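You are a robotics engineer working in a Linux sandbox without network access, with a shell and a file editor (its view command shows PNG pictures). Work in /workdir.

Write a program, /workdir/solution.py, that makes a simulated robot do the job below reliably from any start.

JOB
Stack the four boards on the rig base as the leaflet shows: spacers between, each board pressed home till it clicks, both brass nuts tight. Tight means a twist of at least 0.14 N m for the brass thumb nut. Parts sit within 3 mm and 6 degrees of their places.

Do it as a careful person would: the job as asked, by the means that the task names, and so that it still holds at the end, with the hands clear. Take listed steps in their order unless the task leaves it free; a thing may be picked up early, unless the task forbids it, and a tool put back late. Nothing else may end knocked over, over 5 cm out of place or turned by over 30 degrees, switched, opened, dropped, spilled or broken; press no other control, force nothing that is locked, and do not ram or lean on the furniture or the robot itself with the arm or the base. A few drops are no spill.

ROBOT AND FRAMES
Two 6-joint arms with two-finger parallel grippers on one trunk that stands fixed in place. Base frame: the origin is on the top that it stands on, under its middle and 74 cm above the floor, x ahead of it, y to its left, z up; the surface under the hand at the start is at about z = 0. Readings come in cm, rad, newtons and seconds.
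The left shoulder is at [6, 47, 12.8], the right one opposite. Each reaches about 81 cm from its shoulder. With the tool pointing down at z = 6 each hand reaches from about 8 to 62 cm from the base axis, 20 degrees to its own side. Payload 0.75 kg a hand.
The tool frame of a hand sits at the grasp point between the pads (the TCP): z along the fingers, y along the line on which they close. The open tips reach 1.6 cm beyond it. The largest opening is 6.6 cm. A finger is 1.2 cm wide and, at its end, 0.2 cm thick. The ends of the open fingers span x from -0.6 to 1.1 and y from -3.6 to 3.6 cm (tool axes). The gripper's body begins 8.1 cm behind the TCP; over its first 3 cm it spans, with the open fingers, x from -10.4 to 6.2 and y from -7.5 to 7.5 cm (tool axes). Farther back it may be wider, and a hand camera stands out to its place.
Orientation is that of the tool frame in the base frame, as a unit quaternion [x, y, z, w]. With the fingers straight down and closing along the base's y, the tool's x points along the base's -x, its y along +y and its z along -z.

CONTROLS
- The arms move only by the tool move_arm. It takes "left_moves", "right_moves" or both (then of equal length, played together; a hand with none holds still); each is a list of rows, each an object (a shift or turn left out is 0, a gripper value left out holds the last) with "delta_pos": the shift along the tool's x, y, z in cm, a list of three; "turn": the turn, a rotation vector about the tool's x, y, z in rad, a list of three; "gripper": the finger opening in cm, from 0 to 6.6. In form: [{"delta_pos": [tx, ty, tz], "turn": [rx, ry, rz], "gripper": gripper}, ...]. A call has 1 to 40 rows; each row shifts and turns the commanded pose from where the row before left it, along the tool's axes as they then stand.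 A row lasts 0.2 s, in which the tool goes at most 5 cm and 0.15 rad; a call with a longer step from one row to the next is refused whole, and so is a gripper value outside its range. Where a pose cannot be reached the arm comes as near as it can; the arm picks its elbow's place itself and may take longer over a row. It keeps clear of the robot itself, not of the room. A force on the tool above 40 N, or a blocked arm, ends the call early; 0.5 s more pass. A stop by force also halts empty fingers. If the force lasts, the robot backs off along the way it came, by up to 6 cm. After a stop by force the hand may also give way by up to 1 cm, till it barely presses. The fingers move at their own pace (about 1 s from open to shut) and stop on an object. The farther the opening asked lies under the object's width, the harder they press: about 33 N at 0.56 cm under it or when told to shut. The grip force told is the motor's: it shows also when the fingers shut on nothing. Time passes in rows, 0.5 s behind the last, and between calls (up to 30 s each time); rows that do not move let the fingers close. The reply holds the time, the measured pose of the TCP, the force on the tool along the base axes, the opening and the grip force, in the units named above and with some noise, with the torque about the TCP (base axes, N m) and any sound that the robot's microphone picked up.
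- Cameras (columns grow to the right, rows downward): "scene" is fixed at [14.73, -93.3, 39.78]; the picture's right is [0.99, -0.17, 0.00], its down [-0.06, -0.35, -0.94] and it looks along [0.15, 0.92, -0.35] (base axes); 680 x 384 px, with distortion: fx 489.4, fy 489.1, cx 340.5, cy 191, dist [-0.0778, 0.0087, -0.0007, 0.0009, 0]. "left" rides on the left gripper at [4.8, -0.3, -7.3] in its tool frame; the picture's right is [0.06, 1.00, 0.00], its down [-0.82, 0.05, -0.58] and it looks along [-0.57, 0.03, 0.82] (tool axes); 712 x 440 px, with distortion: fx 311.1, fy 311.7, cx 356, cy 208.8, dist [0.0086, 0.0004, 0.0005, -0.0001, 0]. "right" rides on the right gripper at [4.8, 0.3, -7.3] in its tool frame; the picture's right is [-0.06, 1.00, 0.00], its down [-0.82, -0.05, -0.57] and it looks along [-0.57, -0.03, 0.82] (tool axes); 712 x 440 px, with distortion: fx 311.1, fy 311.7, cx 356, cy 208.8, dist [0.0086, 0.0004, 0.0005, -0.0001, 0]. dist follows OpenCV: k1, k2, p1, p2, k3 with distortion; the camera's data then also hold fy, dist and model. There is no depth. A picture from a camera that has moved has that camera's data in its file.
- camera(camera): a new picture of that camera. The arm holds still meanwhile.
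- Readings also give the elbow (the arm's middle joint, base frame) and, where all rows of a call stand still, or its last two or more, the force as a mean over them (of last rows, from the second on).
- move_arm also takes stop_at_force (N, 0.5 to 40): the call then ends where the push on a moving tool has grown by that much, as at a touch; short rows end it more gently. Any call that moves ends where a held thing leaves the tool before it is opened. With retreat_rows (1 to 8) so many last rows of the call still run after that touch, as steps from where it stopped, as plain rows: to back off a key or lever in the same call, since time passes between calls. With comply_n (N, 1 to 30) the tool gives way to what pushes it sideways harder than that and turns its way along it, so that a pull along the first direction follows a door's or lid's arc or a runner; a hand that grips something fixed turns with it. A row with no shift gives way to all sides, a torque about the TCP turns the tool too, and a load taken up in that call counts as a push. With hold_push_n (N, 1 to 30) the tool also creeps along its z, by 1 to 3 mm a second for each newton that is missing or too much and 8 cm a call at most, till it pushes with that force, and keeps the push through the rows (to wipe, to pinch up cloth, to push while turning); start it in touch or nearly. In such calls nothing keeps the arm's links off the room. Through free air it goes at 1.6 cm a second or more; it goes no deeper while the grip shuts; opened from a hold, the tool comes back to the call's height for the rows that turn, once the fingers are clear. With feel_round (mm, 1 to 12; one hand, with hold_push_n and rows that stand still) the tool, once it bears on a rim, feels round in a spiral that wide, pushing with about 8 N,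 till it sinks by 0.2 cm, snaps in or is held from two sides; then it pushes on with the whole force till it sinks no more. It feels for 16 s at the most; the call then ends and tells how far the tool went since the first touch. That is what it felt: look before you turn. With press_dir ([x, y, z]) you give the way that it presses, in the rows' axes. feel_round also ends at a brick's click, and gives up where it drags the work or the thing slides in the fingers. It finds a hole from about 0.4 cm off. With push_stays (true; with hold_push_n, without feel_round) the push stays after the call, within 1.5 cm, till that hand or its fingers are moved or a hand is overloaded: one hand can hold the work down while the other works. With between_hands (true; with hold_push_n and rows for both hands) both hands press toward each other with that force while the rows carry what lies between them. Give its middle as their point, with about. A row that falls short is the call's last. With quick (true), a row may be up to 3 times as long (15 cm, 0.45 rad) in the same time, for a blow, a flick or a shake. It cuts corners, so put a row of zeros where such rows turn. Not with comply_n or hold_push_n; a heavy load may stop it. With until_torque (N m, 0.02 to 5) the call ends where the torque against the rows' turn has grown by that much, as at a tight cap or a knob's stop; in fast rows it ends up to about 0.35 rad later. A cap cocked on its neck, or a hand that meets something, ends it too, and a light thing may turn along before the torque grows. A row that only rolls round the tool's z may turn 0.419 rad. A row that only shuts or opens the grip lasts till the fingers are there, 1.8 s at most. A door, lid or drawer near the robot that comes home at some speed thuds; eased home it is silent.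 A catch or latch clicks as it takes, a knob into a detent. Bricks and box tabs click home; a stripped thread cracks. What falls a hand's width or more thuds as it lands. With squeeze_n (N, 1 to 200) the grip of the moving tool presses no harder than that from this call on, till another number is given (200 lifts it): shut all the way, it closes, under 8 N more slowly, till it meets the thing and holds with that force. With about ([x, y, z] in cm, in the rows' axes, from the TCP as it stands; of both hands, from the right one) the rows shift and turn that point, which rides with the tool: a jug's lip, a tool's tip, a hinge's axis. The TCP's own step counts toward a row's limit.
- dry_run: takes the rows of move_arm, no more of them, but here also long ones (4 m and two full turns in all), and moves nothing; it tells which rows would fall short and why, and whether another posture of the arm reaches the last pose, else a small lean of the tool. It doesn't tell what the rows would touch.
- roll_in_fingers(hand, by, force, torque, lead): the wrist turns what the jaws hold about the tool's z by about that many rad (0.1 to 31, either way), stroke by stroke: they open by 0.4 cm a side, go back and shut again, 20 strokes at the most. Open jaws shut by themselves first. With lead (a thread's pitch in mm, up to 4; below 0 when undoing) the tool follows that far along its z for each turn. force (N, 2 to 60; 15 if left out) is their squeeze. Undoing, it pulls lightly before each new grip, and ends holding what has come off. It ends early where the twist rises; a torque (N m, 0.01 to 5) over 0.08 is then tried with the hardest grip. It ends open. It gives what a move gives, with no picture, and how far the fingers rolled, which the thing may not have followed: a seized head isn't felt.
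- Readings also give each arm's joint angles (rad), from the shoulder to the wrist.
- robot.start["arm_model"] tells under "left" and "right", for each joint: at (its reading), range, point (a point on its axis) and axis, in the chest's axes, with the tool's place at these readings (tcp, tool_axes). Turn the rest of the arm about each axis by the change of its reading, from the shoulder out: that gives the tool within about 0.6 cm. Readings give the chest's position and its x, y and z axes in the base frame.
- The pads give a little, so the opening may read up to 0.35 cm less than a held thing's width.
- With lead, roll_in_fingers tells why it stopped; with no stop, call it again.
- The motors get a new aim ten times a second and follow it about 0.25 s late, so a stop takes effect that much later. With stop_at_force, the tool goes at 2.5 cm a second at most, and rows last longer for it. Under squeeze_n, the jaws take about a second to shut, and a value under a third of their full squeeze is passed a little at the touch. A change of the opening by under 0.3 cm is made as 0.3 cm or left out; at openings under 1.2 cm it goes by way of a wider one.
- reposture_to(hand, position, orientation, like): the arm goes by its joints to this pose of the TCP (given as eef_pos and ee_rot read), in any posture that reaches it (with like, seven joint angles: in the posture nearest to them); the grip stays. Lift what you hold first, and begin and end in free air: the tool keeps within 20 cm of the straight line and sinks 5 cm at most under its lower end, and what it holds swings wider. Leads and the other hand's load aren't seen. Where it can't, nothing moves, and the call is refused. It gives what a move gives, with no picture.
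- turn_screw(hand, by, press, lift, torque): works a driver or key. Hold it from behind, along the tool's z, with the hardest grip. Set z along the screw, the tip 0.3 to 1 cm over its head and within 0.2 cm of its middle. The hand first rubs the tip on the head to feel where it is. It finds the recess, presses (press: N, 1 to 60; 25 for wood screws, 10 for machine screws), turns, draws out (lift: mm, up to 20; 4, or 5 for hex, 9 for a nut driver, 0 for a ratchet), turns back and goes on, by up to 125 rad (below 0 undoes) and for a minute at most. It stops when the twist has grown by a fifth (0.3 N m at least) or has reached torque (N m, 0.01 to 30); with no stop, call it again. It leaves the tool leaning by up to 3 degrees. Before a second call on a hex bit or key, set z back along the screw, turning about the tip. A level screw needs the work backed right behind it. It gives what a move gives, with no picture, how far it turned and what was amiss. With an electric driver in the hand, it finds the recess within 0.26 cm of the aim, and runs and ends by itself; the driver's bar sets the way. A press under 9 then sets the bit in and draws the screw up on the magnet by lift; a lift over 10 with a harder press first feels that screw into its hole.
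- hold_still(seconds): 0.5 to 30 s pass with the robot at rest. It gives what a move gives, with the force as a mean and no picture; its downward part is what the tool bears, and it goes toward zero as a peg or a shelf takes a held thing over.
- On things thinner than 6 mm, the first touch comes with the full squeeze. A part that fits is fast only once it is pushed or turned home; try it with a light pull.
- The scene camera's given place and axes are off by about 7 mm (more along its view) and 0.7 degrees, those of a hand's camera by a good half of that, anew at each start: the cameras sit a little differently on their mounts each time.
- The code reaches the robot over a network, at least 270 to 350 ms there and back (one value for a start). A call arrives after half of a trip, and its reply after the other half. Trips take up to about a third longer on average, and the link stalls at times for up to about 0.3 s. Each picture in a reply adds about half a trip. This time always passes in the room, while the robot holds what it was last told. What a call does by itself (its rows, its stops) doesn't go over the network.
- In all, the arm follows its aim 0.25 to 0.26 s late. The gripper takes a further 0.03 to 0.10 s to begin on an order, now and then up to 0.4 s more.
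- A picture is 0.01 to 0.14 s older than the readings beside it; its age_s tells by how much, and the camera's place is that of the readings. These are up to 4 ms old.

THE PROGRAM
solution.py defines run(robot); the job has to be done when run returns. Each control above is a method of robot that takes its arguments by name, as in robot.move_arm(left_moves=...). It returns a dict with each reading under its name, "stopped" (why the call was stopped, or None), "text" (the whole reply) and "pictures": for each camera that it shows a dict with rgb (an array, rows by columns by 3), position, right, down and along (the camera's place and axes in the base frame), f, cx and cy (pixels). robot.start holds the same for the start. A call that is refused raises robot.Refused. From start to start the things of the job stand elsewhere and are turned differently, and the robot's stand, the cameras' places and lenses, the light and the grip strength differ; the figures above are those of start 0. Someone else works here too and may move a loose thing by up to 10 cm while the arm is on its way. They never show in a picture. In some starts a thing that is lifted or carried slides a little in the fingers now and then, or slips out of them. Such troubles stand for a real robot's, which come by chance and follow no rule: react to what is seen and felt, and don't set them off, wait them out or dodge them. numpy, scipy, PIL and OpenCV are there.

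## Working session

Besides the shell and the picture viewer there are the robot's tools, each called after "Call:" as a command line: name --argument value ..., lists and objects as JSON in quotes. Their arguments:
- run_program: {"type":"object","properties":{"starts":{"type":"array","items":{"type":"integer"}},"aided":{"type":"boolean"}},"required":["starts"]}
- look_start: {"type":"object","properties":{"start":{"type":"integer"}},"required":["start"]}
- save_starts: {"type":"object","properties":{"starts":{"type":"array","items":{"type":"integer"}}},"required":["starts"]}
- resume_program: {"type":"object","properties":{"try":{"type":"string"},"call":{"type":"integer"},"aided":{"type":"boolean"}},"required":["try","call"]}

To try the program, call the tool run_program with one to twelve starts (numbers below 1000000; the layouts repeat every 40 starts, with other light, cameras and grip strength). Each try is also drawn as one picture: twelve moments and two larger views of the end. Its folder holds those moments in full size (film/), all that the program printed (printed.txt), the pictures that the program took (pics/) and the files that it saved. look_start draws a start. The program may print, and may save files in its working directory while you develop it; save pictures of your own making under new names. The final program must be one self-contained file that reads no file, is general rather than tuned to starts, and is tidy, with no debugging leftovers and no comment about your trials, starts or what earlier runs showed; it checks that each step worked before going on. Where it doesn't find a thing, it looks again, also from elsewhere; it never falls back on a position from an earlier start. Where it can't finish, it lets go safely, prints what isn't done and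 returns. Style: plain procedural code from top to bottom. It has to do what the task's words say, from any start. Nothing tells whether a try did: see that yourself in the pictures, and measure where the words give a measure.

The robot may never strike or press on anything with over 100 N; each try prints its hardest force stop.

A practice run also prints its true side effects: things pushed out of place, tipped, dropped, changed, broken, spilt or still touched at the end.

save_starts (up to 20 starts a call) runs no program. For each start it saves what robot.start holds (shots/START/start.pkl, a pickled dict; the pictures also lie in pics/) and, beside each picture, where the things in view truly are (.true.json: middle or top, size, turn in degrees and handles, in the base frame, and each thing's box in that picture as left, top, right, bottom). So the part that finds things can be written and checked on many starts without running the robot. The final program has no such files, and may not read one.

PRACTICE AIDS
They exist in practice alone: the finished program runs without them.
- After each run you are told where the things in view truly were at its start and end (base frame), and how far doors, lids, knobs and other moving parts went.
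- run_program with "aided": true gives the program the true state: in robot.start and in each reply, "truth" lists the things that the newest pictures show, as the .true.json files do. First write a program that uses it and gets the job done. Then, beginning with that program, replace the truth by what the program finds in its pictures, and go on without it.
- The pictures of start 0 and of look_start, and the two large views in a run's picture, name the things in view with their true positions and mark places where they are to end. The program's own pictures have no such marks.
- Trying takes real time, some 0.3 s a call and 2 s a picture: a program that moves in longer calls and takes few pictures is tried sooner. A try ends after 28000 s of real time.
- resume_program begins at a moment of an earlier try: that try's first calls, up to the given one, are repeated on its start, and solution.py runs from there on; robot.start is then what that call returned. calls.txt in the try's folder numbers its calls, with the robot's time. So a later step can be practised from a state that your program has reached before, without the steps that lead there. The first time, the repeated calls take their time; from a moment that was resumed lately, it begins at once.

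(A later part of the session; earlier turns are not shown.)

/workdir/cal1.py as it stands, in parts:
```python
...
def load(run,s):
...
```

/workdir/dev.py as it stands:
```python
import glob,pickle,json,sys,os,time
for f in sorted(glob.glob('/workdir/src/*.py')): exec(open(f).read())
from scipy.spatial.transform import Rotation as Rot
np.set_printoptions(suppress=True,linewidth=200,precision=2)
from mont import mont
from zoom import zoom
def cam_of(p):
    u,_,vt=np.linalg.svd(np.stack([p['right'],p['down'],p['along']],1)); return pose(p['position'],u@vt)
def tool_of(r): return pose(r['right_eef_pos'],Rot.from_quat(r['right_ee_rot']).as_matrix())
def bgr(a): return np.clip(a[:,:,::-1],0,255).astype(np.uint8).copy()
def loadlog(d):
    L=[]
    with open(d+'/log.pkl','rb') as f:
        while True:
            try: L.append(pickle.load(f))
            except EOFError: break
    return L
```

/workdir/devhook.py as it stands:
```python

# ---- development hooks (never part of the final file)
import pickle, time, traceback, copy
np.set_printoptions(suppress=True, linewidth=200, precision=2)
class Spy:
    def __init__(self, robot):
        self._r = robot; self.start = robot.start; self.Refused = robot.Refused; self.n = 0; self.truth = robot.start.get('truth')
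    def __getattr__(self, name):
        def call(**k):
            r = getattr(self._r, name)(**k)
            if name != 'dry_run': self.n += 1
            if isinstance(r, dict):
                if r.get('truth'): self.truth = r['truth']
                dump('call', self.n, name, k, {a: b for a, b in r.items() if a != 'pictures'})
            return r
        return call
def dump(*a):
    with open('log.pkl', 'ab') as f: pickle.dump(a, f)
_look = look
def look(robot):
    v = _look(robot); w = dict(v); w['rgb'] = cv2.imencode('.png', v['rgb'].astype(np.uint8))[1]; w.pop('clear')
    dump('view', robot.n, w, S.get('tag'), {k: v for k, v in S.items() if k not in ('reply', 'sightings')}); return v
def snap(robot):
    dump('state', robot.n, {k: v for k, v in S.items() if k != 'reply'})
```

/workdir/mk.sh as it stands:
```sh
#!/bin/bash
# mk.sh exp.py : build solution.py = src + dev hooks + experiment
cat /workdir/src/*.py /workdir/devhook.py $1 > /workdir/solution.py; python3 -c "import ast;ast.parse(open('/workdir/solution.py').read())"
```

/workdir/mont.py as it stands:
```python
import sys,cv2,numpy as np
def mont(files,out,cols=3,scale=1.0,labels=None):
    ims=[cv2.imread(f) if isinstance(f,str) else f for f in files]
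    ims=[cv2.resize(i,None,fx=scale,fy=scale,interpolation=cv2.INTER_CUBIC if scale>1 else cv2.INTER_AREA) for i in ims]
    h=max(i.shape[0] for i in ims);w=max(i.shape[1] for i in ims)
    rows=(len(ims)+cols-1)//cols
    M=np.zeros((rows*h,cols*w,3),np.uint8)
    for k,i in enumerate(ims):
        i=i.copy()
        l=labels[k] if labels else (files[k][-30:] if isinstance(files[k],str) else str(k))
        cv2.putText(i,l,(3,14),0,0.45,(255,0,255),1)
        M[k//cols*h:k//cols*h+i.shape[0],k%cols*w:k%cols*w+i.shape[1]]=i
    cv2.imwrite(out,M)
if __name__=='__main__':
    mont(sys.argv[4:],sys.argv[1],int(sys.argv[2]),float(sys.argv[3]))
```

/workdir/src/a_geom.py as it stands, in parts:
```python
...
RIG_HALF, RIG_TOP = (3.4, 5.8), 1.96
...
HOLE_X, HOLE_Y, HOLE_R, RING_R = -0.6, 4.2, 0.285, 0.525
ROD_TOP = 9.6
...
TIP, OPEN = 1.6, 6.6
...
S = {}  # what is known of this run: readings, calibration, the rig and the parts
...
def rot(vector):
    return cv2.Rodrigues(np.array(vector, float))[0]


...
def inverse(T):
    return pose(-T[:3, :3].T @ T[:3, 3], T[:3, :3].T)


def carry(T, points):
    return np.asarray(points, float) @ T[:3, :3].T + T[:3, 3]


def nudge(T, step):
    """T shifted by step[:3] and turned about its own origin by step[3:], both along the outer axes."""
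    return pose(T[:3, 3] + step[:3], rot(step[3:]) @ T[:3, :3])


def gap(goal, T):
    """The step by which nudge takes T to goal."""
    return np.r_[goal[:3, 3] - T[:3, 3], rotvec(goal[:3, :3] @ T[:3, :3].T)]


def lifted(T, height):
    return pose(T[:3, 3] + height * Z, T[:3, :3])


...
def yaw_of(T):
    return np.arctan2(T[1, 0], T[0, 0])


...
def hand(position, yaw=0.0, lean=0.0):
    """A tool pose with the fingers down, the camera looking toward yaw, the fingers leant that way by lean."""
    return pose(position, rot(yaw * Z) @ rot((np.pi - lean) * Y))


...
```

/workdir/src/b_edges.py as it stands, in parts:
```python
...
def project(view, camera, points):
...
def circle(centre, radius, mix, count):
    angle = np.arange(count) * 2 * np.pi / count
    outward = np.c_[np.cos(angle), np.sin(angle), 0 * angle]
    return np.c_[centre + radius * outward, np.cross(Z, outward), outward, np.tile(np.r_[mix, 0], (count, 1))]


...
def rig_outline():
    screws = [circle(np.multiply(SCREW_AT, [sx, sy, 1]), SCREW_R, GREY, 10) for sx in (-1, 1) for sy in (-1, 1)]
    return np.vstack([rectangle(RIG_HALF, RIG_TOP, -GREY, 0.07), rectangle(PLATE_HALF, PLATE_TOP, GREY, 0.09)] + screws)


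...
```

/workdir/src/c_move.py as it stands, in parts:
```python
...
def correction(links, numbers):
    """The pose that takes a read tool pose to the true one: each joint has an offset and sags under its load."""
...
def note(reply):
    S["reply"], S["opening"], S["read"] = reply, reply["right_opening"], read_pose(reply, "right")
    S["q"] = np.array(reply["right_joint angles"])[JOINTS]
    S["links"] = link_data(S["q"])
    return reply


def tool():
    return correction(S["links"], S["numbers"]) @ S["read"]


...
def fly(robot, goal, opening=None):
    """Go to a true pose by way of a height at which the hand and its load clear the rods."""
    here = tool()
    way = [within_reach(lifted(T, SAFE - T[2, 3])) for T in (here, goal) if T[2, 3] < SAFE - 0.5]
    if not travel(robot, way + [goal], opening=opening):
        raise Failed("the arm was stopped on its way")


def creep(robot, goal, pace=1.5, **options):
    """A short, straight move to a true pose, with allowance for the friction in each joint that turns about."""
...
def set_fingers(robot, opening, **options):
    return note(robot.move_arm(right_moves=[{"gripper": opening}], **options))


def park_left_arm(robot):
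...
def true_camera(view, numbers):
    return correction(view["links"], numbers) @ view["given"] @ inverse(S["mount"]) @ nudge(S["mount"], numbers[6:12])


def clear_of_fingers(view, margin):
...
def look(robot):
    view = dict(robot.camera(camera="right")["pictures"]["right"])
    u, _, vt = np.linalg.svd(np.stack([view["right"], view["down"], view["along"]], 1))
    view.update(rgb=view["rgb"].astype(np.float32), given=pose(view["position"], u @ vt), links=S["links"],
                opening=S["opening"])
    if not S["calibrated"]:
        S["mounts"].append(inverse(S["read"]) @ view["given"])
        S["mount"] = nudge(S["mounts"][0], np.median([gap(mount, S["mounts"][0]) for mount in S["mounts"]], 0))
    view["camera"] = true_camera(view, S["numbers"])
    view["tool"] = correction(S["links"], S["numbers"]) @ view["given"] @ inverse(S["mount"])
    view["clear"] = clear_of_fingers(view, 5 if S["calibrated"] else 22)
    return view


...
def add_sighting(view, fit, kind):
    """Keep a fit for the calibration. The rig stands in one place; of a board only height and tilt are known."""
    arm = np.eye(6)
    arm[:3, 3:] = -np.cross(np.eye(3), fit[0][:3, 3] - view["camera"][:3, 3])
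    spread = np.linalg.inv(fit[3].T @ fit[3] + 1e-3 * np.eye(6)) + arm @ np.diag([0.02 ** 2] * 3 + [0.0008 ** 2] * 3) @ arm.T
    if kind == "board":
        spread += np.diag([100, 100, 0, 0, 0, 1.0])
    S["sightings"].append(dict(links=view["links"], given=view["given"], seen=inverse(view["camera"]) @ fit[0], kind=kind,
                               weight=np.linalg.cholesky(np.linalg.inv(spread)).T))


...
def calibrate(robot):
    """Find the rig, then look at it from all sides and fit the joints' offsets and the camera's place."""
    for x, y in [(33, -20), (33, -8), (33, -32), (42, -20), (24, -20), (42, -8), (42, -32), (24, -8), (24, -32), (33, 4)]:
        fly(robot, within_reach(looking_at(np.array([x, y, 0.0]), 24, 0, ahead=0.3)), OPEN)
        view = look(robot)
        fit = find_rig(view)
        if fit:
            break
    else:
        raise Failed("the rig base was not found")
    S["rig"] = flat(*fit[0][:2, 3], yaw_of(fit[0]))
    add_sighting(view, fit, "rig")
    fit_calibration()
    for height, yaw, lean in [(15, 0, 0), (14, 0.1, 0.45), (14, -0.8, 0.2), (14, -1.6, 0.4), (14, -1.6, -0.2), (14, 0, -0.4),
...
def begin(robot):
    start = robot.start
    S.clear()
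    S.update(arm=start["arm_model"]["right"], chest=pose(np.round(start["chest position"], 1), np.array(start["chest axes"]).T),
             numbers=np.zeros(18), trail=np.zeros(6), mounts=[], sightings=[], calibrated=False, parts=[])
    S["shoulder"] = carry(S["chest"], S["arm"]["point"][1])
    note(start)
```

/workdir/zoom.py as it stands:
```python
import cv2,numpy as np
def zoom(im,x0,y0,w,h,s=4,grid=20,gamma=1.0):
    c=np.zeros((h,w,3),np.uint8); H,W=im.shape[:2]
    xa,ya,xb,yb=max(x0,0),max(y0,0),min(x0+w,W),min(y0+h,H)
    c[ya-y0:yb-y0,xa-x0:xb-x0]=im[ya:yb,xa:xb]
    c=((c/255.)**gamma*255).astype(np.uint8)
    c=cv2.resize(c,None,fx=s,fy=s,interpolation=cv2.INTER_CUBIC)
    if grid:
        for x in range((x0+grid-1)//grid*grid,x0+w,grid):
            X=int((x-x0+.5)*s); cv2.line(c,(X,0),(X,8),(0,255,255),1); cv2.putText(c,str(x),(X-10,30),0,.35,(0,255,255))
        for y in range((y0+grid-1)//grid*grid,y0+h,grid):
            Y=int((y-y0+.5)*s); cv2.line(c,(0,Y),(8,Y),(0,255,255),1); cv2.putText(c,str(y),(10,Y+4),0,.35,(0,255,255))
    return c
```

Call:
run_program --starts '[0,25]' --aided true

```text
start 0: the program ran to its end; ended at 74 s after 50 calls; force stops 0; side effects: none; picture: runs/008_start0/film.png
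truly, at the start (base frame, cm): nylon spacer middle [17.9, -22.2, 0.8], turned -118.0 degrees; nylon spacer middle [25.3, -23.9, 0.8], turned -116.0 degrees; nylon spacer middle [25.8, -13.7, 0.8], turned -59.0 degrees; nylon spacer middle [16.2, -27.7, 0.8], turned -119.0 degrees; nylon spacer middle [19.0, -18.4, 0.8], turned -109.0 degrees; nylon spacer middle [28.0, -29.1, 0.8], turned -72.0 degrees; nylon spacer middle [21.8, -1.8, 0.8], turned 18.0 degrees; nylon spacer middle [18.7, -34.9, 0.8], turned 158.0 degrees; green rig board middle [42.8, -36.8, 1.1], turned -76.0 degrees; red rig board middle [33.4, -4.6, 1.1], turned -94.0 degrees; blue rig board middle [34.1, -38.7, 1.1], turned -86.0 degrees; white rig board middle [41.9, -7.4, 1.1], turned -92.0 degrees; brass thumb nut middle [27.8, -19.2, 0.9], turned -92.0 degrees; brass thumb nut middle [19.9, -27.4, 0.9], turned -171.0 degrees; thumb nut middle [28.0, 36.2, 11.4], turned -90.0 degrees; cage lid middle [28.0, 29.0, 11.5], turned -90.0 degrees
truly, at the end (base frame, cm): nylon spacer middle [17.9, -22.2, 0.8], turned -118.0 degrees; nylon spacer middle [25.3, -23.9, 0.8], turned -116.0 degrees; nylon spacer middle [25.8, -13.7, 0.8], turned -59.0 degrees; nylon spacer middle [16.2, -27.7, 0.8], turned -119.0 degrees; nylon spacer middle [19.0, -18.4, 0.8], turned -109.0 degrees; nylon spacer middle [28.0, -29.1, 0.8], turned -72.0 degrees; nylon spacer middle [21.8, -1.8, 0.8], turned 18.0 degrees; nylon spacer middle [18.7, -34.9, 0.8], turned 158.0 degrees; green rig board middle [42.8, -36.8, 1.1], turned -76.0 degrees; red rig board middle [33.4, -4.6, 1.1], turned -94.0 degrees; blue rig board middle [34.1, -38.7, 1.1], turned -86.0 degrees; white rig board middle [41.9, -7.4, 1.1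], turned -92.0 degrees; brass thumb nut middle [27.8, -19.2, 0.9], turned -92.0 degrees; brass thumb nut middle [19.9, -27.4, 0.9], turned -171.0 degrees; thumb nut middle [28.0, 36.2, 11.4], turned -90.0 degrees; leaflet middle [59.8, -17.4, 13.3], turned -85.0 degrees
3.109378814697266
{'stopped': None, 'text': 'right hand would fall short: row 1 (row 1: the arm is stretched; short by 29.5 cm and 0.0 rad; no clear posture reaches the last pose from here)', 'right hand would fall short': 'row 1 (row 1: the arm is stretched; short by 29.5 cm and 0.0 rad; no clear posture reaches the last pose from here)', 'truth': [{'name': 'nylon spacer', 'centre': [17.9, -22.2, 0.8], 'size': [1.1, 1.1, 1.5], 'yaw': -118.0, 'tilt': 0, 'foot_top_z': [0.0, 1.5]}, {'name': 'nylon spacer', 'centre': [25.3, -23.9, 0.8], 'size': [1.1, 1.1, 1.5], 'yaw': -116.0, 'tilt': 0, 'foot_top_z': [0.0, 1.5]}, {'name': 'nylon spacer', 'centre': [25.8, -13.7, 0.8], 'size': [1.1, 1.1, 1.5], 'yaw': -59.0, 'tilt': 0, 'foot_top_z': [0.0, 1.5]}, {'name': 'nylon spacer', 'centre': [16.2, -27.7, 0.8], 'size': [1.1, 1.1, 1.5], 'yaw': -119.0, 'tilt': 0, 'foot_top_z': [0.0, 1.5]}, {'name': 'nylon spacer', 'centre': [19.0, -18.4, 0.8], 'size': [1.1, 1.1, 1.5], 'yaw': -109.0, 'tilt': 0, 'foot_top_z': [0.0, 1.5]}, {'name': 'nylon spacer', 'centre': [28.0, -29.1, 0.8], 'size': [1.1, 1.1, 1.5], 'yaw': -72.0, 'tilt': 0, 'foot_top_z': [0.0, 1.5]}, {'name': 'nylon spacer', 'centre': [21.8, -1.8, 0.8], 'size': [1.1, 1.1, 1.5], 'yaw': 18.0, 'tilt': 0, 'foot_top_z': [0.0, 1.5]}, {'name': 'nylon spacer', 'centre': [18.7, -34.9, 0.8], 'size': [1.1, 1.1, 1.5], 'yaw': 158.0, 'tilt': 0, 'foot_top_z': [0.0, 1.5]}, {'name': 'green rig board', 'centre': [42.8, -36.8, 1.1], 'size': [10.0, 5.6, 2.3], 'yaw': -76.0, 'tilt': 0, 'foot_top_z':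 [0.0, 2.3]}, {'name': 'red rig board', 'centre': [33.4, -4.6, 1.1], 'size': [10.0, 5.6, 2.3], 'yaw': -94.0, 'tilt': 0, 'foot_top_z': [0.0, 2.3]}, {'name': 'blue rig board', 'centre': [34.1, -38.7, 1.1], 'size': [10.0, 5.6, 2.3], 'yaw': -86.0, 'tilt': 0, 'foot_top_z': [0.0, 2.3]}, {'name': 'white rig board', 'centre': [41.9, -7.4, 1.1], 'size': [10.0, 5.6, 2.3], 'yaw': -92.0, 'tilt': 0, 'foot_top_z': [0.0, 2.3]}, {'name': 'brass thumb nut', 'centre': [27.8, -19.2, 0.9], 'size': [2.3, 2.3, 1.7], 'yaw': -92.0, 'tilt': 0, 'foot_top_z': [0.0, 1.7]}, {'name': 'brass thumb nut', 'centre': [19.9, -27.4, 0.9], 'size': [2.3, 2.3, 1.7], 'yaw': -171.0, 'tilt': 0, 'foot_top_z': [0.0, 1.7]}, {'name': 'thumb nut', 'centre': [28.0, 36.2, 11.4], 'size': [2.3, 2.3, 1.7], 'yaw': -90.0, 'tilt': 0, 'foot_top_z': [10.5, 12.2]}, {'name': 'leaflet', 'centre': [59.8, -17.4, 13.3], 'size': [42.0, 19.3, 26.5], 'yaw': -85.0, 'tilt': 0, 'foot_top_z': [0.0, 26.5]}], 'pictures': {}}

start 25: the program ran to its end; ended at 85 s after 49 calls; force stops 0; side effects: none; picture: runs/008_start25/film.png
truly, at the start (base frame, cm): nylon spacer middle [27.8, -6.6, 0.8], turned -56.0 degrees; nylon spacer middle [20.9, -20.0, 0.8], turned -74.0 degrees; nylon spacer middle [19.1, -9.0, 0.8], turned 101.0 degrees; nylon spacer middle [21.6, -26.7, 0.8], turned -103.0 degrees; nylon spacer middle [39.0, -0.4, 0.8], turned -58.0 degrees; nylon spacer middle [25.8, -28.7, 0.8], turned -97.0 degrees; nylon spacer middle [23.6, 3.5, 0.8], turned -80.0 degrees; nylon spacer middle [31.6, -37.0, 0.8], turned -78.0 degrees; green rig board middle [41.0, -27.9, 1.1], turned -89.0 degrees; red rig board middle [32.3, 8.5, 1.1], turned -97.0 degrees; blue rig board middle [32.4, -26.7, 1.1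], turned 101.0 degrees; white rig board middle [43.5, 7.8, 1.1], turned -84.0 degrees; brass thumb nut middle [25.7, -10.1, 0.9], turned -87.0 degrees; brass thumb nut middle [22.9, -15.5, 0.9], turned -106.0 degrees; black cartridge middle [27.0, -57.6, 0.9], turned -84.0 degrees; red tray middle [28.3, 21.4, 1.3], turned -90.0 degrees
truly, at the end (base frame, cm): nylon spacer middle [27.8, -6.6, 0.8], turned -56.0 degrees; nylon spacer middle [20.9, -20.0, 0.8], turned -74.0 degrees; nylon spacer middle [19.1, -9.0, 0.8], turned 101.0 degrees; nylon spacer middle [21.6, -26.7, 0.8], turned -103.0 degrees; nylon spacer middle [39.0, -0.4, 0.8], turned -58.0 degrees; nylon spacer middle [25.8, -28.7, 0.8], turned -97.0 degrees; nylon spacer middle [23.6, 3.5, 0.8], turned -80.0 degrees; nylon spacer middle [31.6, -37.0, 0.8], turned -78.0 degrees; green rig board middle [41.0, -27.9, 1.1], turned -89.0 degrees; red rig board middle [32.3, 8.5, 1.1], turned -97.0 degrees; blue rig board middle [32.4, -26.7, 1.1], turned 101.0 degrees; white rig board middle [43.5, 7.8, 1.1], turned -84.0 degrees; brass thumb nut middle [25.7, -10.1, 0.9], turned -87.0 degrees; brass thumb nut middle [22.9, -15.5, 0.9], turned -106.0 degrees; cage lid middle [28.0, 39.0, 11.5], turned -90.0 degrees; thumb nut middle [28.0, 31.8, 11.4], turned -90.0 degrees
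 -12.44] 52.88891959190369
{'stopped': None, 'text': 'right hand would fall short: row 1 (row 1: the arm is stretched; short by 29.3 cm and 0.0 rad; no clear posture reaches the last pose from here)', 'right hand would fall short': 'row 1 (row 1: the arm is stretched; short by 29.3 cm and 0.0 rad; no clear posture reaches the last pose from here)', 'truth': [{'name': 'nylon spacer', 'centre': [27.8, -6.6, 0.8], 'size': [1.1, 1.1, 1.5], 'yaw': -56.0, 'tilt': 0, 'foot_top_z': [0.0, 1.5]}, {'name': 'nylon spacer', 'centre': [20.9, -20.0, 0.8], 'size': [1.1, 1.1, 1.5], 'yaw': -74.0, 'tilt': 0, 'foot_top_z': [0.0, 1.5]}, {'name': 'nylon spacer', 'centre': [19.1, -9.0, 0.8], 'size': [1.1, 1.1, 1.5], 'yaw': 101.0, 'tilt': 0, 'foot_top_z': [0.0, 1.5]}, {'name': 'nylon spacer', 'centre': [21.6, -26.7, 0.8], 'size': [1.1, 1.1, 1.5], 'yaw': -103.0, 'tilt': 0, 'foot_top_z': [0.0, 1.5]}, {'name': 'nylon spacer', 'centre': [39.0, -0.4, 0.8], 'size': [1.1, 1.1, 1.5], 'yaw': -58.0, 'tilt': 0, 'foot_top_z': [0.0, 1.5]}, {'name': 'nylon spacer', 'centre': [25.8, -28.7, 0.8], 'size': [1.1, 1.1, 1.5], 'yaw': -97.0, 'tilt': 0, 'foot_top_z': [0.0, 1.5]}, {'name': 'nylon spacer', 'centre': [23.6, 3.5, 0.8], 'size': [1.1, 1.1, 1.5], 'yaw': -80.0, 'tilt': 0, 'foot_top_z': [0.0, 1.5]}, {'name': 'nylon spacer', 'centre': [31.6, -37.0, 0.8], 'size': [1.1, 1.1, 1.5], 'yaw': -78.0, 'tilt': 0, 'foot_top_z': [0.0, 1.5]}, {'name': 'green rig board', 'centre': [41.0, -27.9, 1.1], 'size': [10.0, 5.6, 2.3], 'yaw': -89.0, 'tilt': 0, 'foot_top_z': [0.0, 2.3]}, {'name': 'red rig board', 'centre': [32.3, 8.5, 1.1], 'size': [10.0, 5.6, 2.3], 'yaw': -97.0, 'tilt': 0, 'foot_top_z': [0.0, 2.3]}, {'name': 'blue rig board', 'centre': [32.4, -26.7, 1.1], 'size': [10.0, 5.6, 2.3], 'yaw': 101.0, 'tilt': 0, 'foot_top_z':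 [0.0, 2.3]}, {'name': 'white rig board', 'centre': [43.5, 7.8, 1.1], 'size': [10.0, 5.6, 2.3], 'yaw': -84.0, 'tilt': 0, 'foot_top_z': [0.0, 2.3]}, {'name': 'brass thumb nut', 'centre': [25.7, -10.1, 0.9], 'size': [2.3, 2.3, 1.7], 'yaw': -87.0, 'tilt': 0, 'foot_top_z': [0.0, 1.7]}, {'name': 'brass thumb nut', 'centre': [22.9, -15.5, 0.9], 'size': [2.3, 2.3, 1.7], 'yaw': -106.0, 'tilt': 0, 'foot_top_z': [0.0, 1.7]}, {'name': 'cage lid', 'centre': [28.0, 39.0, 11.5], 'size': [16.4, 9.0, 2.5], 'yaw': -90.0, 'tilt': 0, 'foot_top_z': [10.3, 12.8]}, {'name': 'thumb nut', 'centre': [28.0, 31.8, 11.4], 'size': [2.3, 2.3, 1.7], 'yaw': -90.0, 'tilt': 0, 'foot_top_z': [10.5, 12.2]}], 'pictures': {}}
```

```bash
cd /workdir; for s in 0 25; do grep -v stopped runs/008_start$s/printed.txt; done; cat >> dev.py <<'E'
def views_of(L,final=True):
    """views with the run's final calibration"""
    last=[e for e in L if e[0]=='state']
    V=[]
    for e in L:
        if e[0]=='view':
            v=dict(e[2]); v['rgb']=cv2.imdecode(v['rgb'],1).astype(np.float32); v['n']=e[1]; v['tag']=e[3]; v['S']=e[4]
            S.update(e[4])
            if final and last:
                S.update(last[-1][2]); v['camera']=true_camera(v,S['numbers']); v['tool']=correction(v['links'],S['numbers'])@v['given']@inverse(S['mount'])
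            v['clear']=clear_of_fingers(v,5); V.append(v)
    return V
def draw(im,v,pts,col=(255,0,255),r=1,off=(0,0),s=1):
    for u in project(v,v['camera'],np.atleast_2d(pts)):
        u=(u-off+.5)*s-.5
        if np.abs(u).max()<5000: cv2.circle(im,(int(round(u[0]*16)),int(round(u[1]*16))),int(r*16),col,-1,cv2.LINE_AA,4)
E
cat > tmp/t5.py <<'E'
exec(open('dev.py').read())
L=loadlog(sys.argv[1]); V=views_of(L); ims=[]
for v in V:
    im=bgr(v['rgb']); e=cv2.Canny(v['clear']*255,50,100)>0; im[e]=(0,255,0); draw(im,v,carry(S['rig'],rig_outline()[:,:3]),r=1.5); ims.append(im)
mont(ims,'tmp/m1.png',5,.5)
for sg in S['sightings']:
    g=gap(true_camera(sg,S['numbers'])@sg['seen'],S['rig']); print(g[:3]*10,np.degrees(g[3:]),np.linalg.norm(sg['weight']@g).round(1))
G=np.array([gap(m,S['mount']) for m in S['mounts']]); print(G*[10,10,10,1e3,1e3,1e3])
for e in L[-12:]:
    if e[0]=='call' and 'right_eef_pos' in e[4]: print(e[2],e[4]['clock'],e[4]['right_eef_pos'],e[4]['right_joint angles'])
    if e[0]=='view': print('view',(e[2]['given']@inverse(S['mount']))[:3,3])
E
python3 tmp/t5.py runs/008_start25
```

```text
13 [ 0.    0.09 -0.15 -0.54  1.79 -1.72] [-0.45 -0.49  0.3 ] [ 0.23 -0.77 -0.05] [ 0.   -0.06 -0.06  0.75  0.2   0.  ] [ 35.13 -22.21] 53.109378814697266
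12 [ 0.    0.44 -0.18 -2.29  1.36 -0.34] [-0.12  0.07  0.06] [-0.33 -0.5  -0.02] [ 0.   -0.04 -0.08 -0.25  0.24  0.  ] [ 35.63 -12.44] 52.88891959190369
[ 0.02 -0.06 -0.07] [0.31 0.55 0.07] 3.0
[-0.29 -0.14 -0.31] [-0.23  0.21 -0.06] 1.9
[-0.31  0.18  1.25] [ 0.    0.04 -0.  ] 4.6
[ 0.01  0.12 -0.06] [-0.03  0.05 -0.04] 0.9
[ 0.02 -0.19  0.13] [0.08 0.08 0.01] 1.2
[-0.12  0.08 -0.25] [0.14 0.15 0.05] 1.6
[-0.07  0.1   0.18] [0.06 0.27 0.  ] 1.5
[-0.06  0.2  -0.18] [ 0.01 -0.17 -0.05] 1.6
[-0.05 -0.05  0.13] [0.14 0.22 0.01] 1.7
[-0.06  0.1  -0.46] [ 0.31  0.27 -0.03] 2.2
[-0.16  0.12  0.28] [ 0.16  0.34 -0.01] 2.1
[ 0.27 -0.29 -0.17] [0.12 0.5  0.02] 2.7
[[-0.35  0.51 -0.22 -0.74 -1.23  0.03]
 [ 0.01  0.25  0.24 -0.76 -0.58  1.3 ]
 [-0.74  0.14  0.39  0.17 -0.15 -0.2 ]
 [ 0.11  0.86  0.02 -1.53  1.15  2.18]
 [ 0.73  0.42  0.04 -2.78  1.12 -0.39]
 [ 0.02  0.62 -0.02 -0.36 -1.8  -0.03]
 [-0.62 -0.14 -0.03  0.54 -0.53  0.89]
 [-0.39 -0.82  0.53  2.27  1.02  0.81]
 [-0.1  -0.8  -0.07  0.09  0.15 -0.66]
 [ 0.57 -1.29 -0.04  0.06  1.33 -1.09]
 [ 0.2  -0.85 -0.54 -0.06  0.22 -0.58]
 [-0.01 -0.16  0.15  1.08 -2.74  1.48]]
move_arm 78.2 [33.17, -7.02, 24.13] [0.955, 0.459, 0.0, 0.874, 0.047, 1.78, 0.962]
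view [33.22 -6.99 24.12]
move_arm 80.7 [41.65, -7.06, 24.3] [0.826, 0.719, 0.0, 0.414, 0.045, 1.902, 0.838]
view [41.72 -7.   24.27]
hold_still 82.6 [41.68, -7.04, 24.3] [0.826, 0.724, 0.0, 0.405, 0.045, 1.908, 0.838]
view [41.72 -7.   24.28]
hold_still 84.6 [41.69, -7.03, 24.31] [0.826, 0.726, 0.0, 0.403, 0.045, 1.908, 0.838]
```

View /workdir/tmp/m1.png

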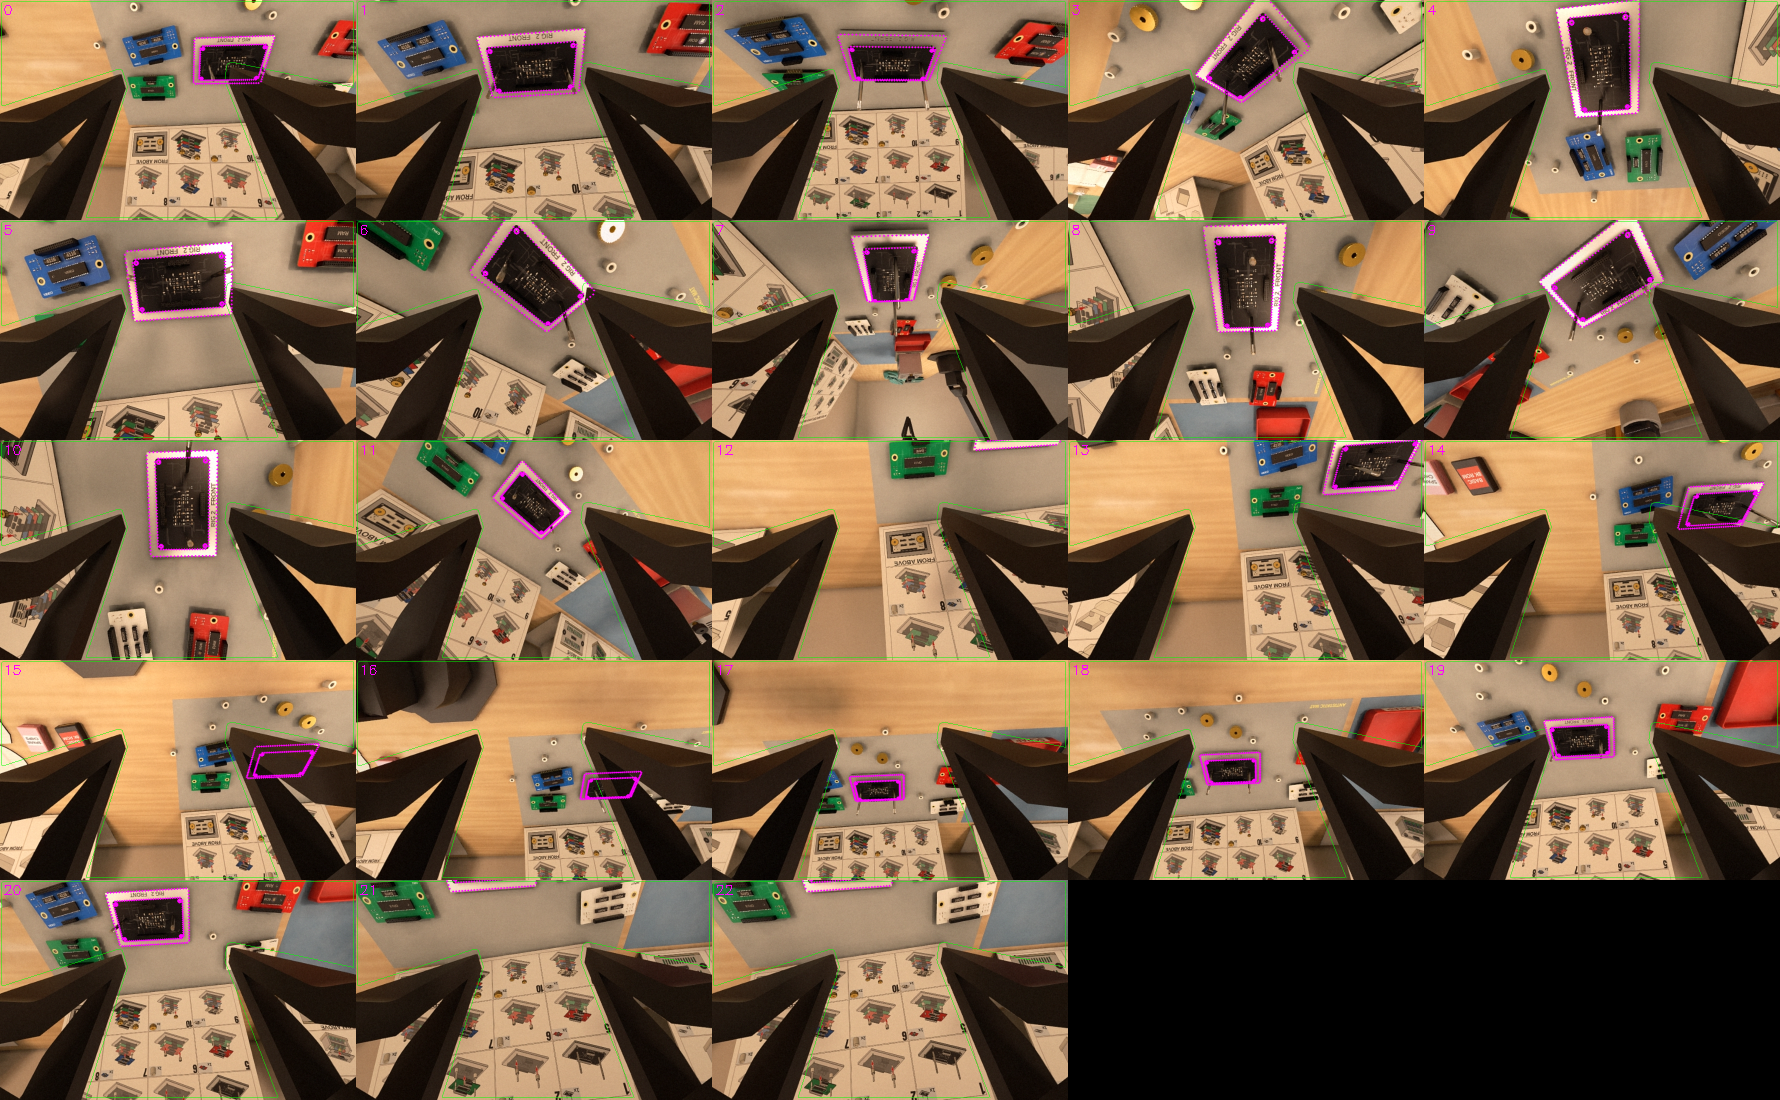

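```bash
cd /workdir; python3 - <<'E'
p='/workdir/src/c_move.py'; s=open(p).read()
s=s.replace('''    if not S["calibrated"]:
        S["mounts"].append(inverse(S["read"]) @ view["given"])
        S["mount"] = nudge(S["mounts"][0], np.median([gap(mount, S["mounts"][0]) for mount in S["mounts"]], 0))
''','''    S.setdefault("mount", inverse(S["read"]) @ view["given"])
''')
s=s.replace("mounts=[], ","")
s=s.replace('''ahead=0.3)), OPEN)
        view''','''ahead=0.3)), OPEN)
        note(robot.hold_still(seconds=4))
        view''')
s=s.replace('''    if kind == "board":
        spread += np.diag([100, 100, 0, 0, 0, 1.0])
''','''    spread += np.diag(np.square([0, 0, 0.02, 0.005, 0.005, 0] if kind == "rig" else [10, 10, 0.05, 0.008, 0.008, 1]))
''')
open(p,'w').write(s)
E
cat >> devhook.py <<'E'
def own(p):
    R=rot(yaw_of(S['rig'])*Z); return S['shoulder']*[1,1,0]+R@(np.array(p,float)-S['shoulder']*[1,1,0])
def truths(robot,name): return [t for t in robot.truth if t['name']==name]
def say(tag,r=None):
    r=r or S['reply']; T=tool(); loc=carry(inverse(S['rig']),T[:3,3])
    print(tag,'n',ROBOT.n,'rigframe',loc,'open',r['right_opening'],'gf',r['right_gripper_force'],'F',r['right_wrist_force'],'stop',r['stopped'],{k:v for k,v in r.items() if not k.startswith(('left','right','chest')) and k not in('stopped','text','pictures','truth','clock','arm_model')},flush=True)
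def restore(robot,run):
    global ROBOT
    L=[]
    with open(f'/workdir/runs/{run}/log.pkl','rb') as f:
        while True:
            try: L.append(pickle.load(f))
            except EOFError: break
    return L
E
cat > exp/e2.py <<'E'
def settle(robot,goal,tol=.05,n=6,tag=''):
    for i in range(n):
        creep(robot,goal); g=gap(goal,tool()); print('   ',tag,g[:3]*10,np.degrees(g[3:]))
        if np.hypot(*g[:2])<tol and abs(g[2])<.15: break
def run(robot):
    global ROBOT
    robot=ROBOT=Spy(robot); begin(robot); park_left_arm(robot); sp=truths(robot,'nylon spacer')
    S['tag']='cal'; calibrate(robot); snap(robot)
    for k,s in enumerate((-1,1)):
        p=own(sp[k+1]['centre'])*[1,1,0]
        G=hand(p+1.9*Z,0); G[:3,3]-=.35*G[:3,0]
        S['tag']='hover'; fly(robot,lifted(G,5),2.5); look(robot)
        S['tag']='pre'; settle(robot,lifted(G,1.7),.1); look(robot)
        settle(robot,G,.1,1)
        set_fingers(robot,0); say('closed'); S['tag']='grip'; look(robot); G=tool()
        rod=carry(S['rig'],[HOLE_X,s*HOLE_Y,ROD_TOP])
        I=hand(rod+G[2,3]*Z,0); I[:3,3]-=(p-G[:3,3])[0]*X
        fly(robot,lifted(I,2.5)); S['tag']='above'; look(robot)
        settle(robot,lifted(I,.9),.1,2);settle(robot,lifted(I,.35)); look(robot); say('above')
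        creep(robot,lifted(I,-.8),stop_at_force=15); say('down'); S['tag']='in'; look(robot)
        if tool()[2,3]>I[2,3]-.35:
            r=note(robot.move_arm(right_moves=[{}],hold_push_n=5,feel_round=4)); say('feel'); print(r['text']); look(robot)
        T=tool(); I=nudge(I,np.r_[(T[:3,3]-I[:3,3])*[1,1,0],0,0,0])
        creep(robot,lifted(I,-3.5)); say('mid')
        creep(robot,lifted(I,RIG_TOP-ROD_TOP+.1)); say('low'); look(robot)
        set_fingers(robot,2.4); say('open'); look(robot); print([t for t in robot.truth if 'spacer' in t['name']])
        creep(robot,lifted(I,3)); say('up'); look(robot); snap(robot)
E
./mk.sh exp/e2.py
```

```text
(no output)
```

Call:
run_program --starts '[0]' --aided true

```text
start 0: the program ran to its end; ended at 150 s after 81 calls; force stops 0; side effects: none; picture: runs/009_start0/film.png
truly, at the start (base frame, cm): nylon spacer middle [17.9, -22.2, 0.8], turned -118.0 degrees; nylon spacer middle [25.3, -23.9, 0.8], turned -116.0 degrees; nylon spacer middle [25.8, -13.7, 0.8], turned -59.0 degrees; nylon spacer middle [16.2, -27.7, 0.8], turned -119.0 degrees; nylon spacer middle [19.0, -18.4, 0.8], turned -109.0 degrees; nylon spacer middle [28.0, -29.1, 0.8], turned -72.0 degrees; nylon spacer middle [21.8, -1.8, 0.8], turned 18.0 degrees; nylon spacer middle [18.7, -34.9, 0.8], turned 158.0 degrees; green rig board middle [42.8, -36.8, 1.1], turned -76.0 degrees; red rig board middle [33.4, -4.6, 1.1], turned -94.0 degrees; blue rig board middle [34.1, -38.7, 1.1], turned -86.0 degrees; white rig board middle [41.9, -7.4, 1.1], turned -92.0 degrees; brass thumb nut middle [27.8, -19.2, 0.9], turned -92.0 degrees; brass thumb nut middle [19.9, -27.4, 0.9], turned -171.0 degrees; thumb nut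 middle [28.0, 36.2, 11.4], turned -90.0 degrees; cage lid middle [28.0, 29.0, 11.5], turned -90.0 degrees
truly, at the end (base frame, cm): nylon spacer middle [17.9, -22.2, 0.8], turned -118.0 degrees; nylon spacer middle [34.5, -25.7, 2.6], turned -133.0 degrees; nylon spacer middle [34.3, -17.2, 2.6], turned -55.0 degrees; nylon spacer middle [16.2, -27.7, 0.8], turned -119.0 degrees; nylon spacer middle [19.0, -18.4, 0.8], turned -109.0 degrees; nylon spacer middle [28.0, -29.1, 0.8], turned -72.0 degrees; nylon spacer middle [21.8, -1.8, 0.8], turned 18.0 degrees; nylon spacer middle [18.7, -34.9, 0.8], turned 158.0 degrees; green rig board middle [42.8, -36.8, 1.1], turned -76.0 degrees; red rig board middle [33.4, -4.6, 1.1], turned -94.0 degrees; blue rig board middle [34.1, -38.7, 1.1], turned -86.0 degrees; white rig board middle [41.9, -7.4, 1.1], turned -92.0 degrees; brass thumb nut middle [27.8, -19.2, 0.9], turned -92.0 degrees; brass thumb nut middle [19.9, -27.4, 0.9], turned -171.0 degrees; rig base middle [35.4, -21.6, 4.8], turned -94.0 degrees; thumb nut middle [28.0, 36.2, 11.4], turned -90.0 degrees
3, -3.1, 12.9] stop None {}
feel n 73 rigframe [-0.71  4.82  5.17] open 1.07 gf 32.9 F [-1.7, -1.2, 5.2] stop None {'the right tool went since the first touch': [-0.37, 0.59, -6.14]}
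clock: 140.3
left_eef_pos: [39.61, 47.12, 25.85]
left_ee_rot: [0.001, 1.0, -0.001, -0.01]
left_wrist_force: [0.7, -0.3, 0.1]
left_mean force: [-0.01, 0.02, 0.02]
left_ft_torque: [0.0, 0.02, 0.0]
left_opening: 6.6
left_gripper_force: 0.0
left_joint angles: [-0.005, -0.059, 0.0, 1.541, 0.002, 1.682, -0.007]
left_elbow: [10.2, 46.98, 43.09]
right_eef_pos: [34.71, -16.91, 5.06]
right_ee_rot: [0.016, 1.0, 0.009, 0.01]
right_wrist_force: [-1.7, -1.2, 5.2]
right_mean force: [-0.81, -1.13, 6.41]
right_ft_torque: [-0.15, 0.21, 0.06]
right_opening: 1.07
right_gripper_force: 32.9
right_joint angles: [0.81, 0.309, 0.0, 1.768, -0.002, 1.037, 0.841]
right_elbow: [16.2, -36.3, 39.61]
right joints allow a turn about the tool's z of: [2.094, -3.84]
the right tool went since the first touch: [-0.37, 0.59, -6.14]
chest position: [0.01, -0.0, 12.8]
chest axes: [[1.0, 0.0, 0.0], [0.0, 1.0, 0.0], [0.0, 0.0, 1.0]]
mid n 75 rigframe [-0.69  4.82  7.59] open 1.07 gf 32.8 F [-1.8, -0.3, -6.0] stop None {}
low n 76 rigframe [-0.48  4.97  3.84] open 1.07 gf 32.9 F [-1.6, -0.6, 4.0] stop None {}
open n 78 rigframe [-0.41  5.1   3.76] open 2.37 gf 0.0 F [0.7, 0.0, 3.6] stop None {}
[{'name': 'nylon spacer', 'centre': [17.9, -22.2, 0.8], 'size': [1.1, 1.1, 1.5], 'yaw': -118.0, 'tilt': 0, 'foot_top_z': [0.0, 1.5]}, {'name': 'nylon spacer', 'centre': [34.5, -25.7, 2.6], 'size': [1.1, 1.1, 1.5], 'yaw': -133.0, 'tilt': 0, 'foot_top_z': [1.9, 3.4]}, {'name': 'nylon spacer', 'centre': [34.3, -17.2, 2.6], 'size': [1.1, 1.1, 1.5], 'yaw': -55.0, 'tilt': 0, 'foot_top_z': [1.9, 3.4]}, {'name': 'nylon spacer', 'centre': [16.2, -27.7, 0.8], 'size': [1.1, 1.1, 1.5], 'yaw': -119.0, 'tilt': 0, 'foot_top_z': [0.0, 1.5]}, {'name': 'nylon spacer', 'centre': [19.0, -18.4, 0.8], 'size': [1.1, 1.1, 1.5], 'yaw': -109.0, 'tilt':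 0, 'foot_top_z': [0.0, 1.5]}, {'name': 'nylon spacer', 'centre': [28.0, -29.1, 0.8], 'size': [1.1, 1.1, 1.5], 'yaw': -72.0, 'tilt': 0, 'foot_top_z': [0.0, 1.5]}, {'name': 'nylon spacer', 'centre': [21.8, -1.8, 0.8], 'size': [1.1, 1.1, 1.5], 'yaw': 18.0, 'tilt': 0, 'foot_top_z': [0.0, 1.5]}, {'name': 'nylon spacer', 'centre': [18.7, -34.9, 0.8], 'size': [1.1, 1.1, 1.5], 'yaw': 158.0, 'tilt': 0, 'foot_top_z': [0.0, 1.5]}]
up n 80 rigframe [-0.62  4.81 14.33] open 2.37 gf 0.1 F [0.8, -1.9, -3.7] stop None {}
```

```bash
cd /workdir; grep -v -E "^(left|right|chest|clock|\[\{)" runs/009_start0/printed.txt | cut -c1-250; cat > tmp/t6.py <<'E'
exec(open('dev.py').read())
L=loadlog(sys.argv[1]); V=[v for v in views_of(L) if v['tag']!='cal']; ims=[]
for v in V:
    im=zoom(bgr(v['rgb']),220,0,280,260,1.3,0); draw(im,v,carry(S['rig'],rig_outline()[:,:3]),r=1,off=(220,0),s=1.3); draw(im,v,carry(S['rig'],[[-.6,s*4.2,9.6] for s in(-1,1)]),(0,255,0),2,(220,0),1.3); ims.append(im)
mont(ims,'tmp/m1.png',5,1,[f"{v['n']} {v['tag']}" for v in V])
for e in L:
    if e[0]=='call':
        t=[t for t in e[4].get('truth',[]) if t['name']=='rig base']
        if t and e[2]=='camera': print(e[1],t[0]['centre'],t[0]['yaw'],end='; ')
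E
python3 tmp/t6.py runs/009_start0
```

```text
     [-2.71 -2.16  0.85] [ 0.13  0.03 -0.28]
     [ 0.13 -0.98 -0.62] [-0.22  0.03 -0.06]
     [-0.35 -0.35  1.64] [-0.    0.12 -0.08]
closed n 34 rigframe [-9.48 -2.    1.69] open 1.07 gf 33.0 F [-0.8, -3.6, 4.2] stop None {}
     [-1.39 -1.14  0.37] [-0.11 -0.    0.12]
     [ 0.42 -0.03 -0.42] [-0.23  0.1  -0.57]
     [ 0.06 -0.69 -1.14] [ 0.23  0.11 -0.  ]
     [ 0.   -0.79  0.95] [ 0.11 -0.24  0.11]
     [-0.29  1.51  0.79] [-0.23  0.1  -0.01]
     [ 1.09  0.02 -0.06] [ 0.11 -0.35 -0.01]
     [ 0.1   0.02 -0.14] [ 0.23 -0.01 -0.  ]
above n 45 rigframe [-0.34 -4.2  11.65] open 1.07 gf 32.8 F [4.1, 1.5, -0.6] stop None {}
down n 46 rigframe [-0.16 -4.   11.35] open 0.99 gf 33.1 F [3.2, 1.8, 2.5] stop stopped in row 3 (right hand): the force on the tool changed by as much as was asked; the commanded pose now lies on the row's line, as far along as the tool got {'stoppe
feel n 48 rigframe [ 0.32 -4.14  6.91] open 0.99 gf 33.0 F [0.9, 2.2, 3.5] stop None {'the right tool went since the first touch': [0.39, -0.22, -4.41]}
the right tool went since the first touch: [0.39, -0.22, -4.41]
mid n 50 rigframe [ 0.29 -4.15  7.74] open 0.99 gf 33.2 F [-3.9, -3.1, -1.0] stop None {}
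low n 51 rigframe [ 0.41 -4.12  3.78] open 0.99 gf 33.1 F [-1.5, 1.5, 4.5] stop None {}
open n 53 rigframe [ 0.57 -4.25  3.74] open 2.39 gf 0.1 F [0.7, 1.1, 2.7] stop None {}
up n 55 rigframe [ 0.33 -4.38 14.23] open 2.39 gf 0.1 F [0.8, -1.4, -4.5] stop None {}
     [-1.03 -0.62 -1.49] [ 0.1  -0.02  0.12]
     [ 0.17 -0.94  0.13] [-0.13  0.1  -0.  ]
     [1.01 0.03 1.87] [ 0.08 -0.16 -0.15]
closed n 63 rigframe [-9.04  8.22  1.68] open 1.07 gf 32.7 F [-1.9, -2.0, 2.4] stop None {}
     [-0.11 -1.91 -1.25] [-0.2   0.14 -0.19]
     [-0.12 -0.12  1.64] [-0.09  0.14  0.03]
     [-0.1  -0.11 -0.57] [-0.1  -0.09 -0.09]
above n 70 rigframe [-0.38  4.21 11.69] open 1.07 gf 33.2 F [1.4, 1.3, 2.8] stop None {}
down n 71 rigframe [-0.33  4.23 11.32] open 1.07 gf 33.0 F [-1.3, -3.1, 12.9] stop None {}
feel n 73 rigframe [-0.71  4.82  5.17] open 1.07 gf 32.9 F [-1.7, -1.2, 5.2] stop None {'the right tool went since the first touch': [-0.37, 0.59, -6.14]}
the right tool went since the first touch: [-0.37, 0.59, -6.14]
mid n 75 rigframe [-0.69  4.82  7.59] open 1.07 gf 32.8 F [-1.8, -0.3, -6.0] stop None {}
low n 76 rigframe [-0.48  4.97  3.84] open 1.07 gf 32.9 F [-1.6, -0.6, 4.0] stop None {}
open n 78 rigframe [-0.41  5.1   3.76] open 2.37 gf 0.0 F [0.7, 0.0, 3.6] stop None {}
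up n 80 rigframe [-0.62  4.81 14.33] open 2.37 gf 0.1 F [0.8, -1.9, -3.7] stop None {}
3 [35.5, -22.0, 4.8] -90.0; 5 [35.5, -22.0, 4.8] -90.0; 7 [35.5, -22.0, 4.8] -90.0; 9 [35.5, -22.0, 4.8] -90.0; 11 [35.5, -22.0, 4.8] -90.0; 13 [35.5, -22.0, 4.8] -90.0; 15 [35.5, -22.0, 4.8] -90.0; 17 [35.5, -22.0, 4.8] -90.0; 19 [35.5, -22.0, 4.8] -90.0; 21 [35.5, -22.0, 4.8] -90.0; 23 [35.5, -22.0, 4.8] -90.0; 25 [35.5, -22.0, 4.8] -90.0; 27 [35.5, -22.0, 4.8] -90.0; 29 [35.5, -22.0, 4.8] -90.0; 32 [35.5, -22.0, 4.8] -90.0; 35 [35.5, -22.0, 4.8] -90.0; 37 [35.5, -22.0, 4.8] -90.0; 45 [35.5, -22.0, 4.8] -90.0; 47 [35.5, -22.0, 4.8] -90.0; 49 [35.5, -22.0, 4.8] -90.0; 52 [35.5, -22.0, 4.8] -90.0; 54 [35.5, -22.0, 4.8] -90.0; 56 [35.5, -22.0, 4.8] -90.0; 58 [35.5, -22.0, 4.8] -90.0; 61 [35.5, -22.0, 4.8] -90.0; 64 [35.5, -22.0, 4.8] -90.0; 66 [35.5, -22.0, 4.8] -90.0; 70 [35.5, -22.0, 4.8] -90.0; 72 [35.5, -22.0, 4.8] -90.0; 74 [35.3, -21.8, 4.8] -93.0; 77 [35.4, -21.6, 4.8] -94.0; 79 [35.4, -21.6, 4.8] -94.0; 81 [35.4, -21.6, 4.8] -94.0; 
```

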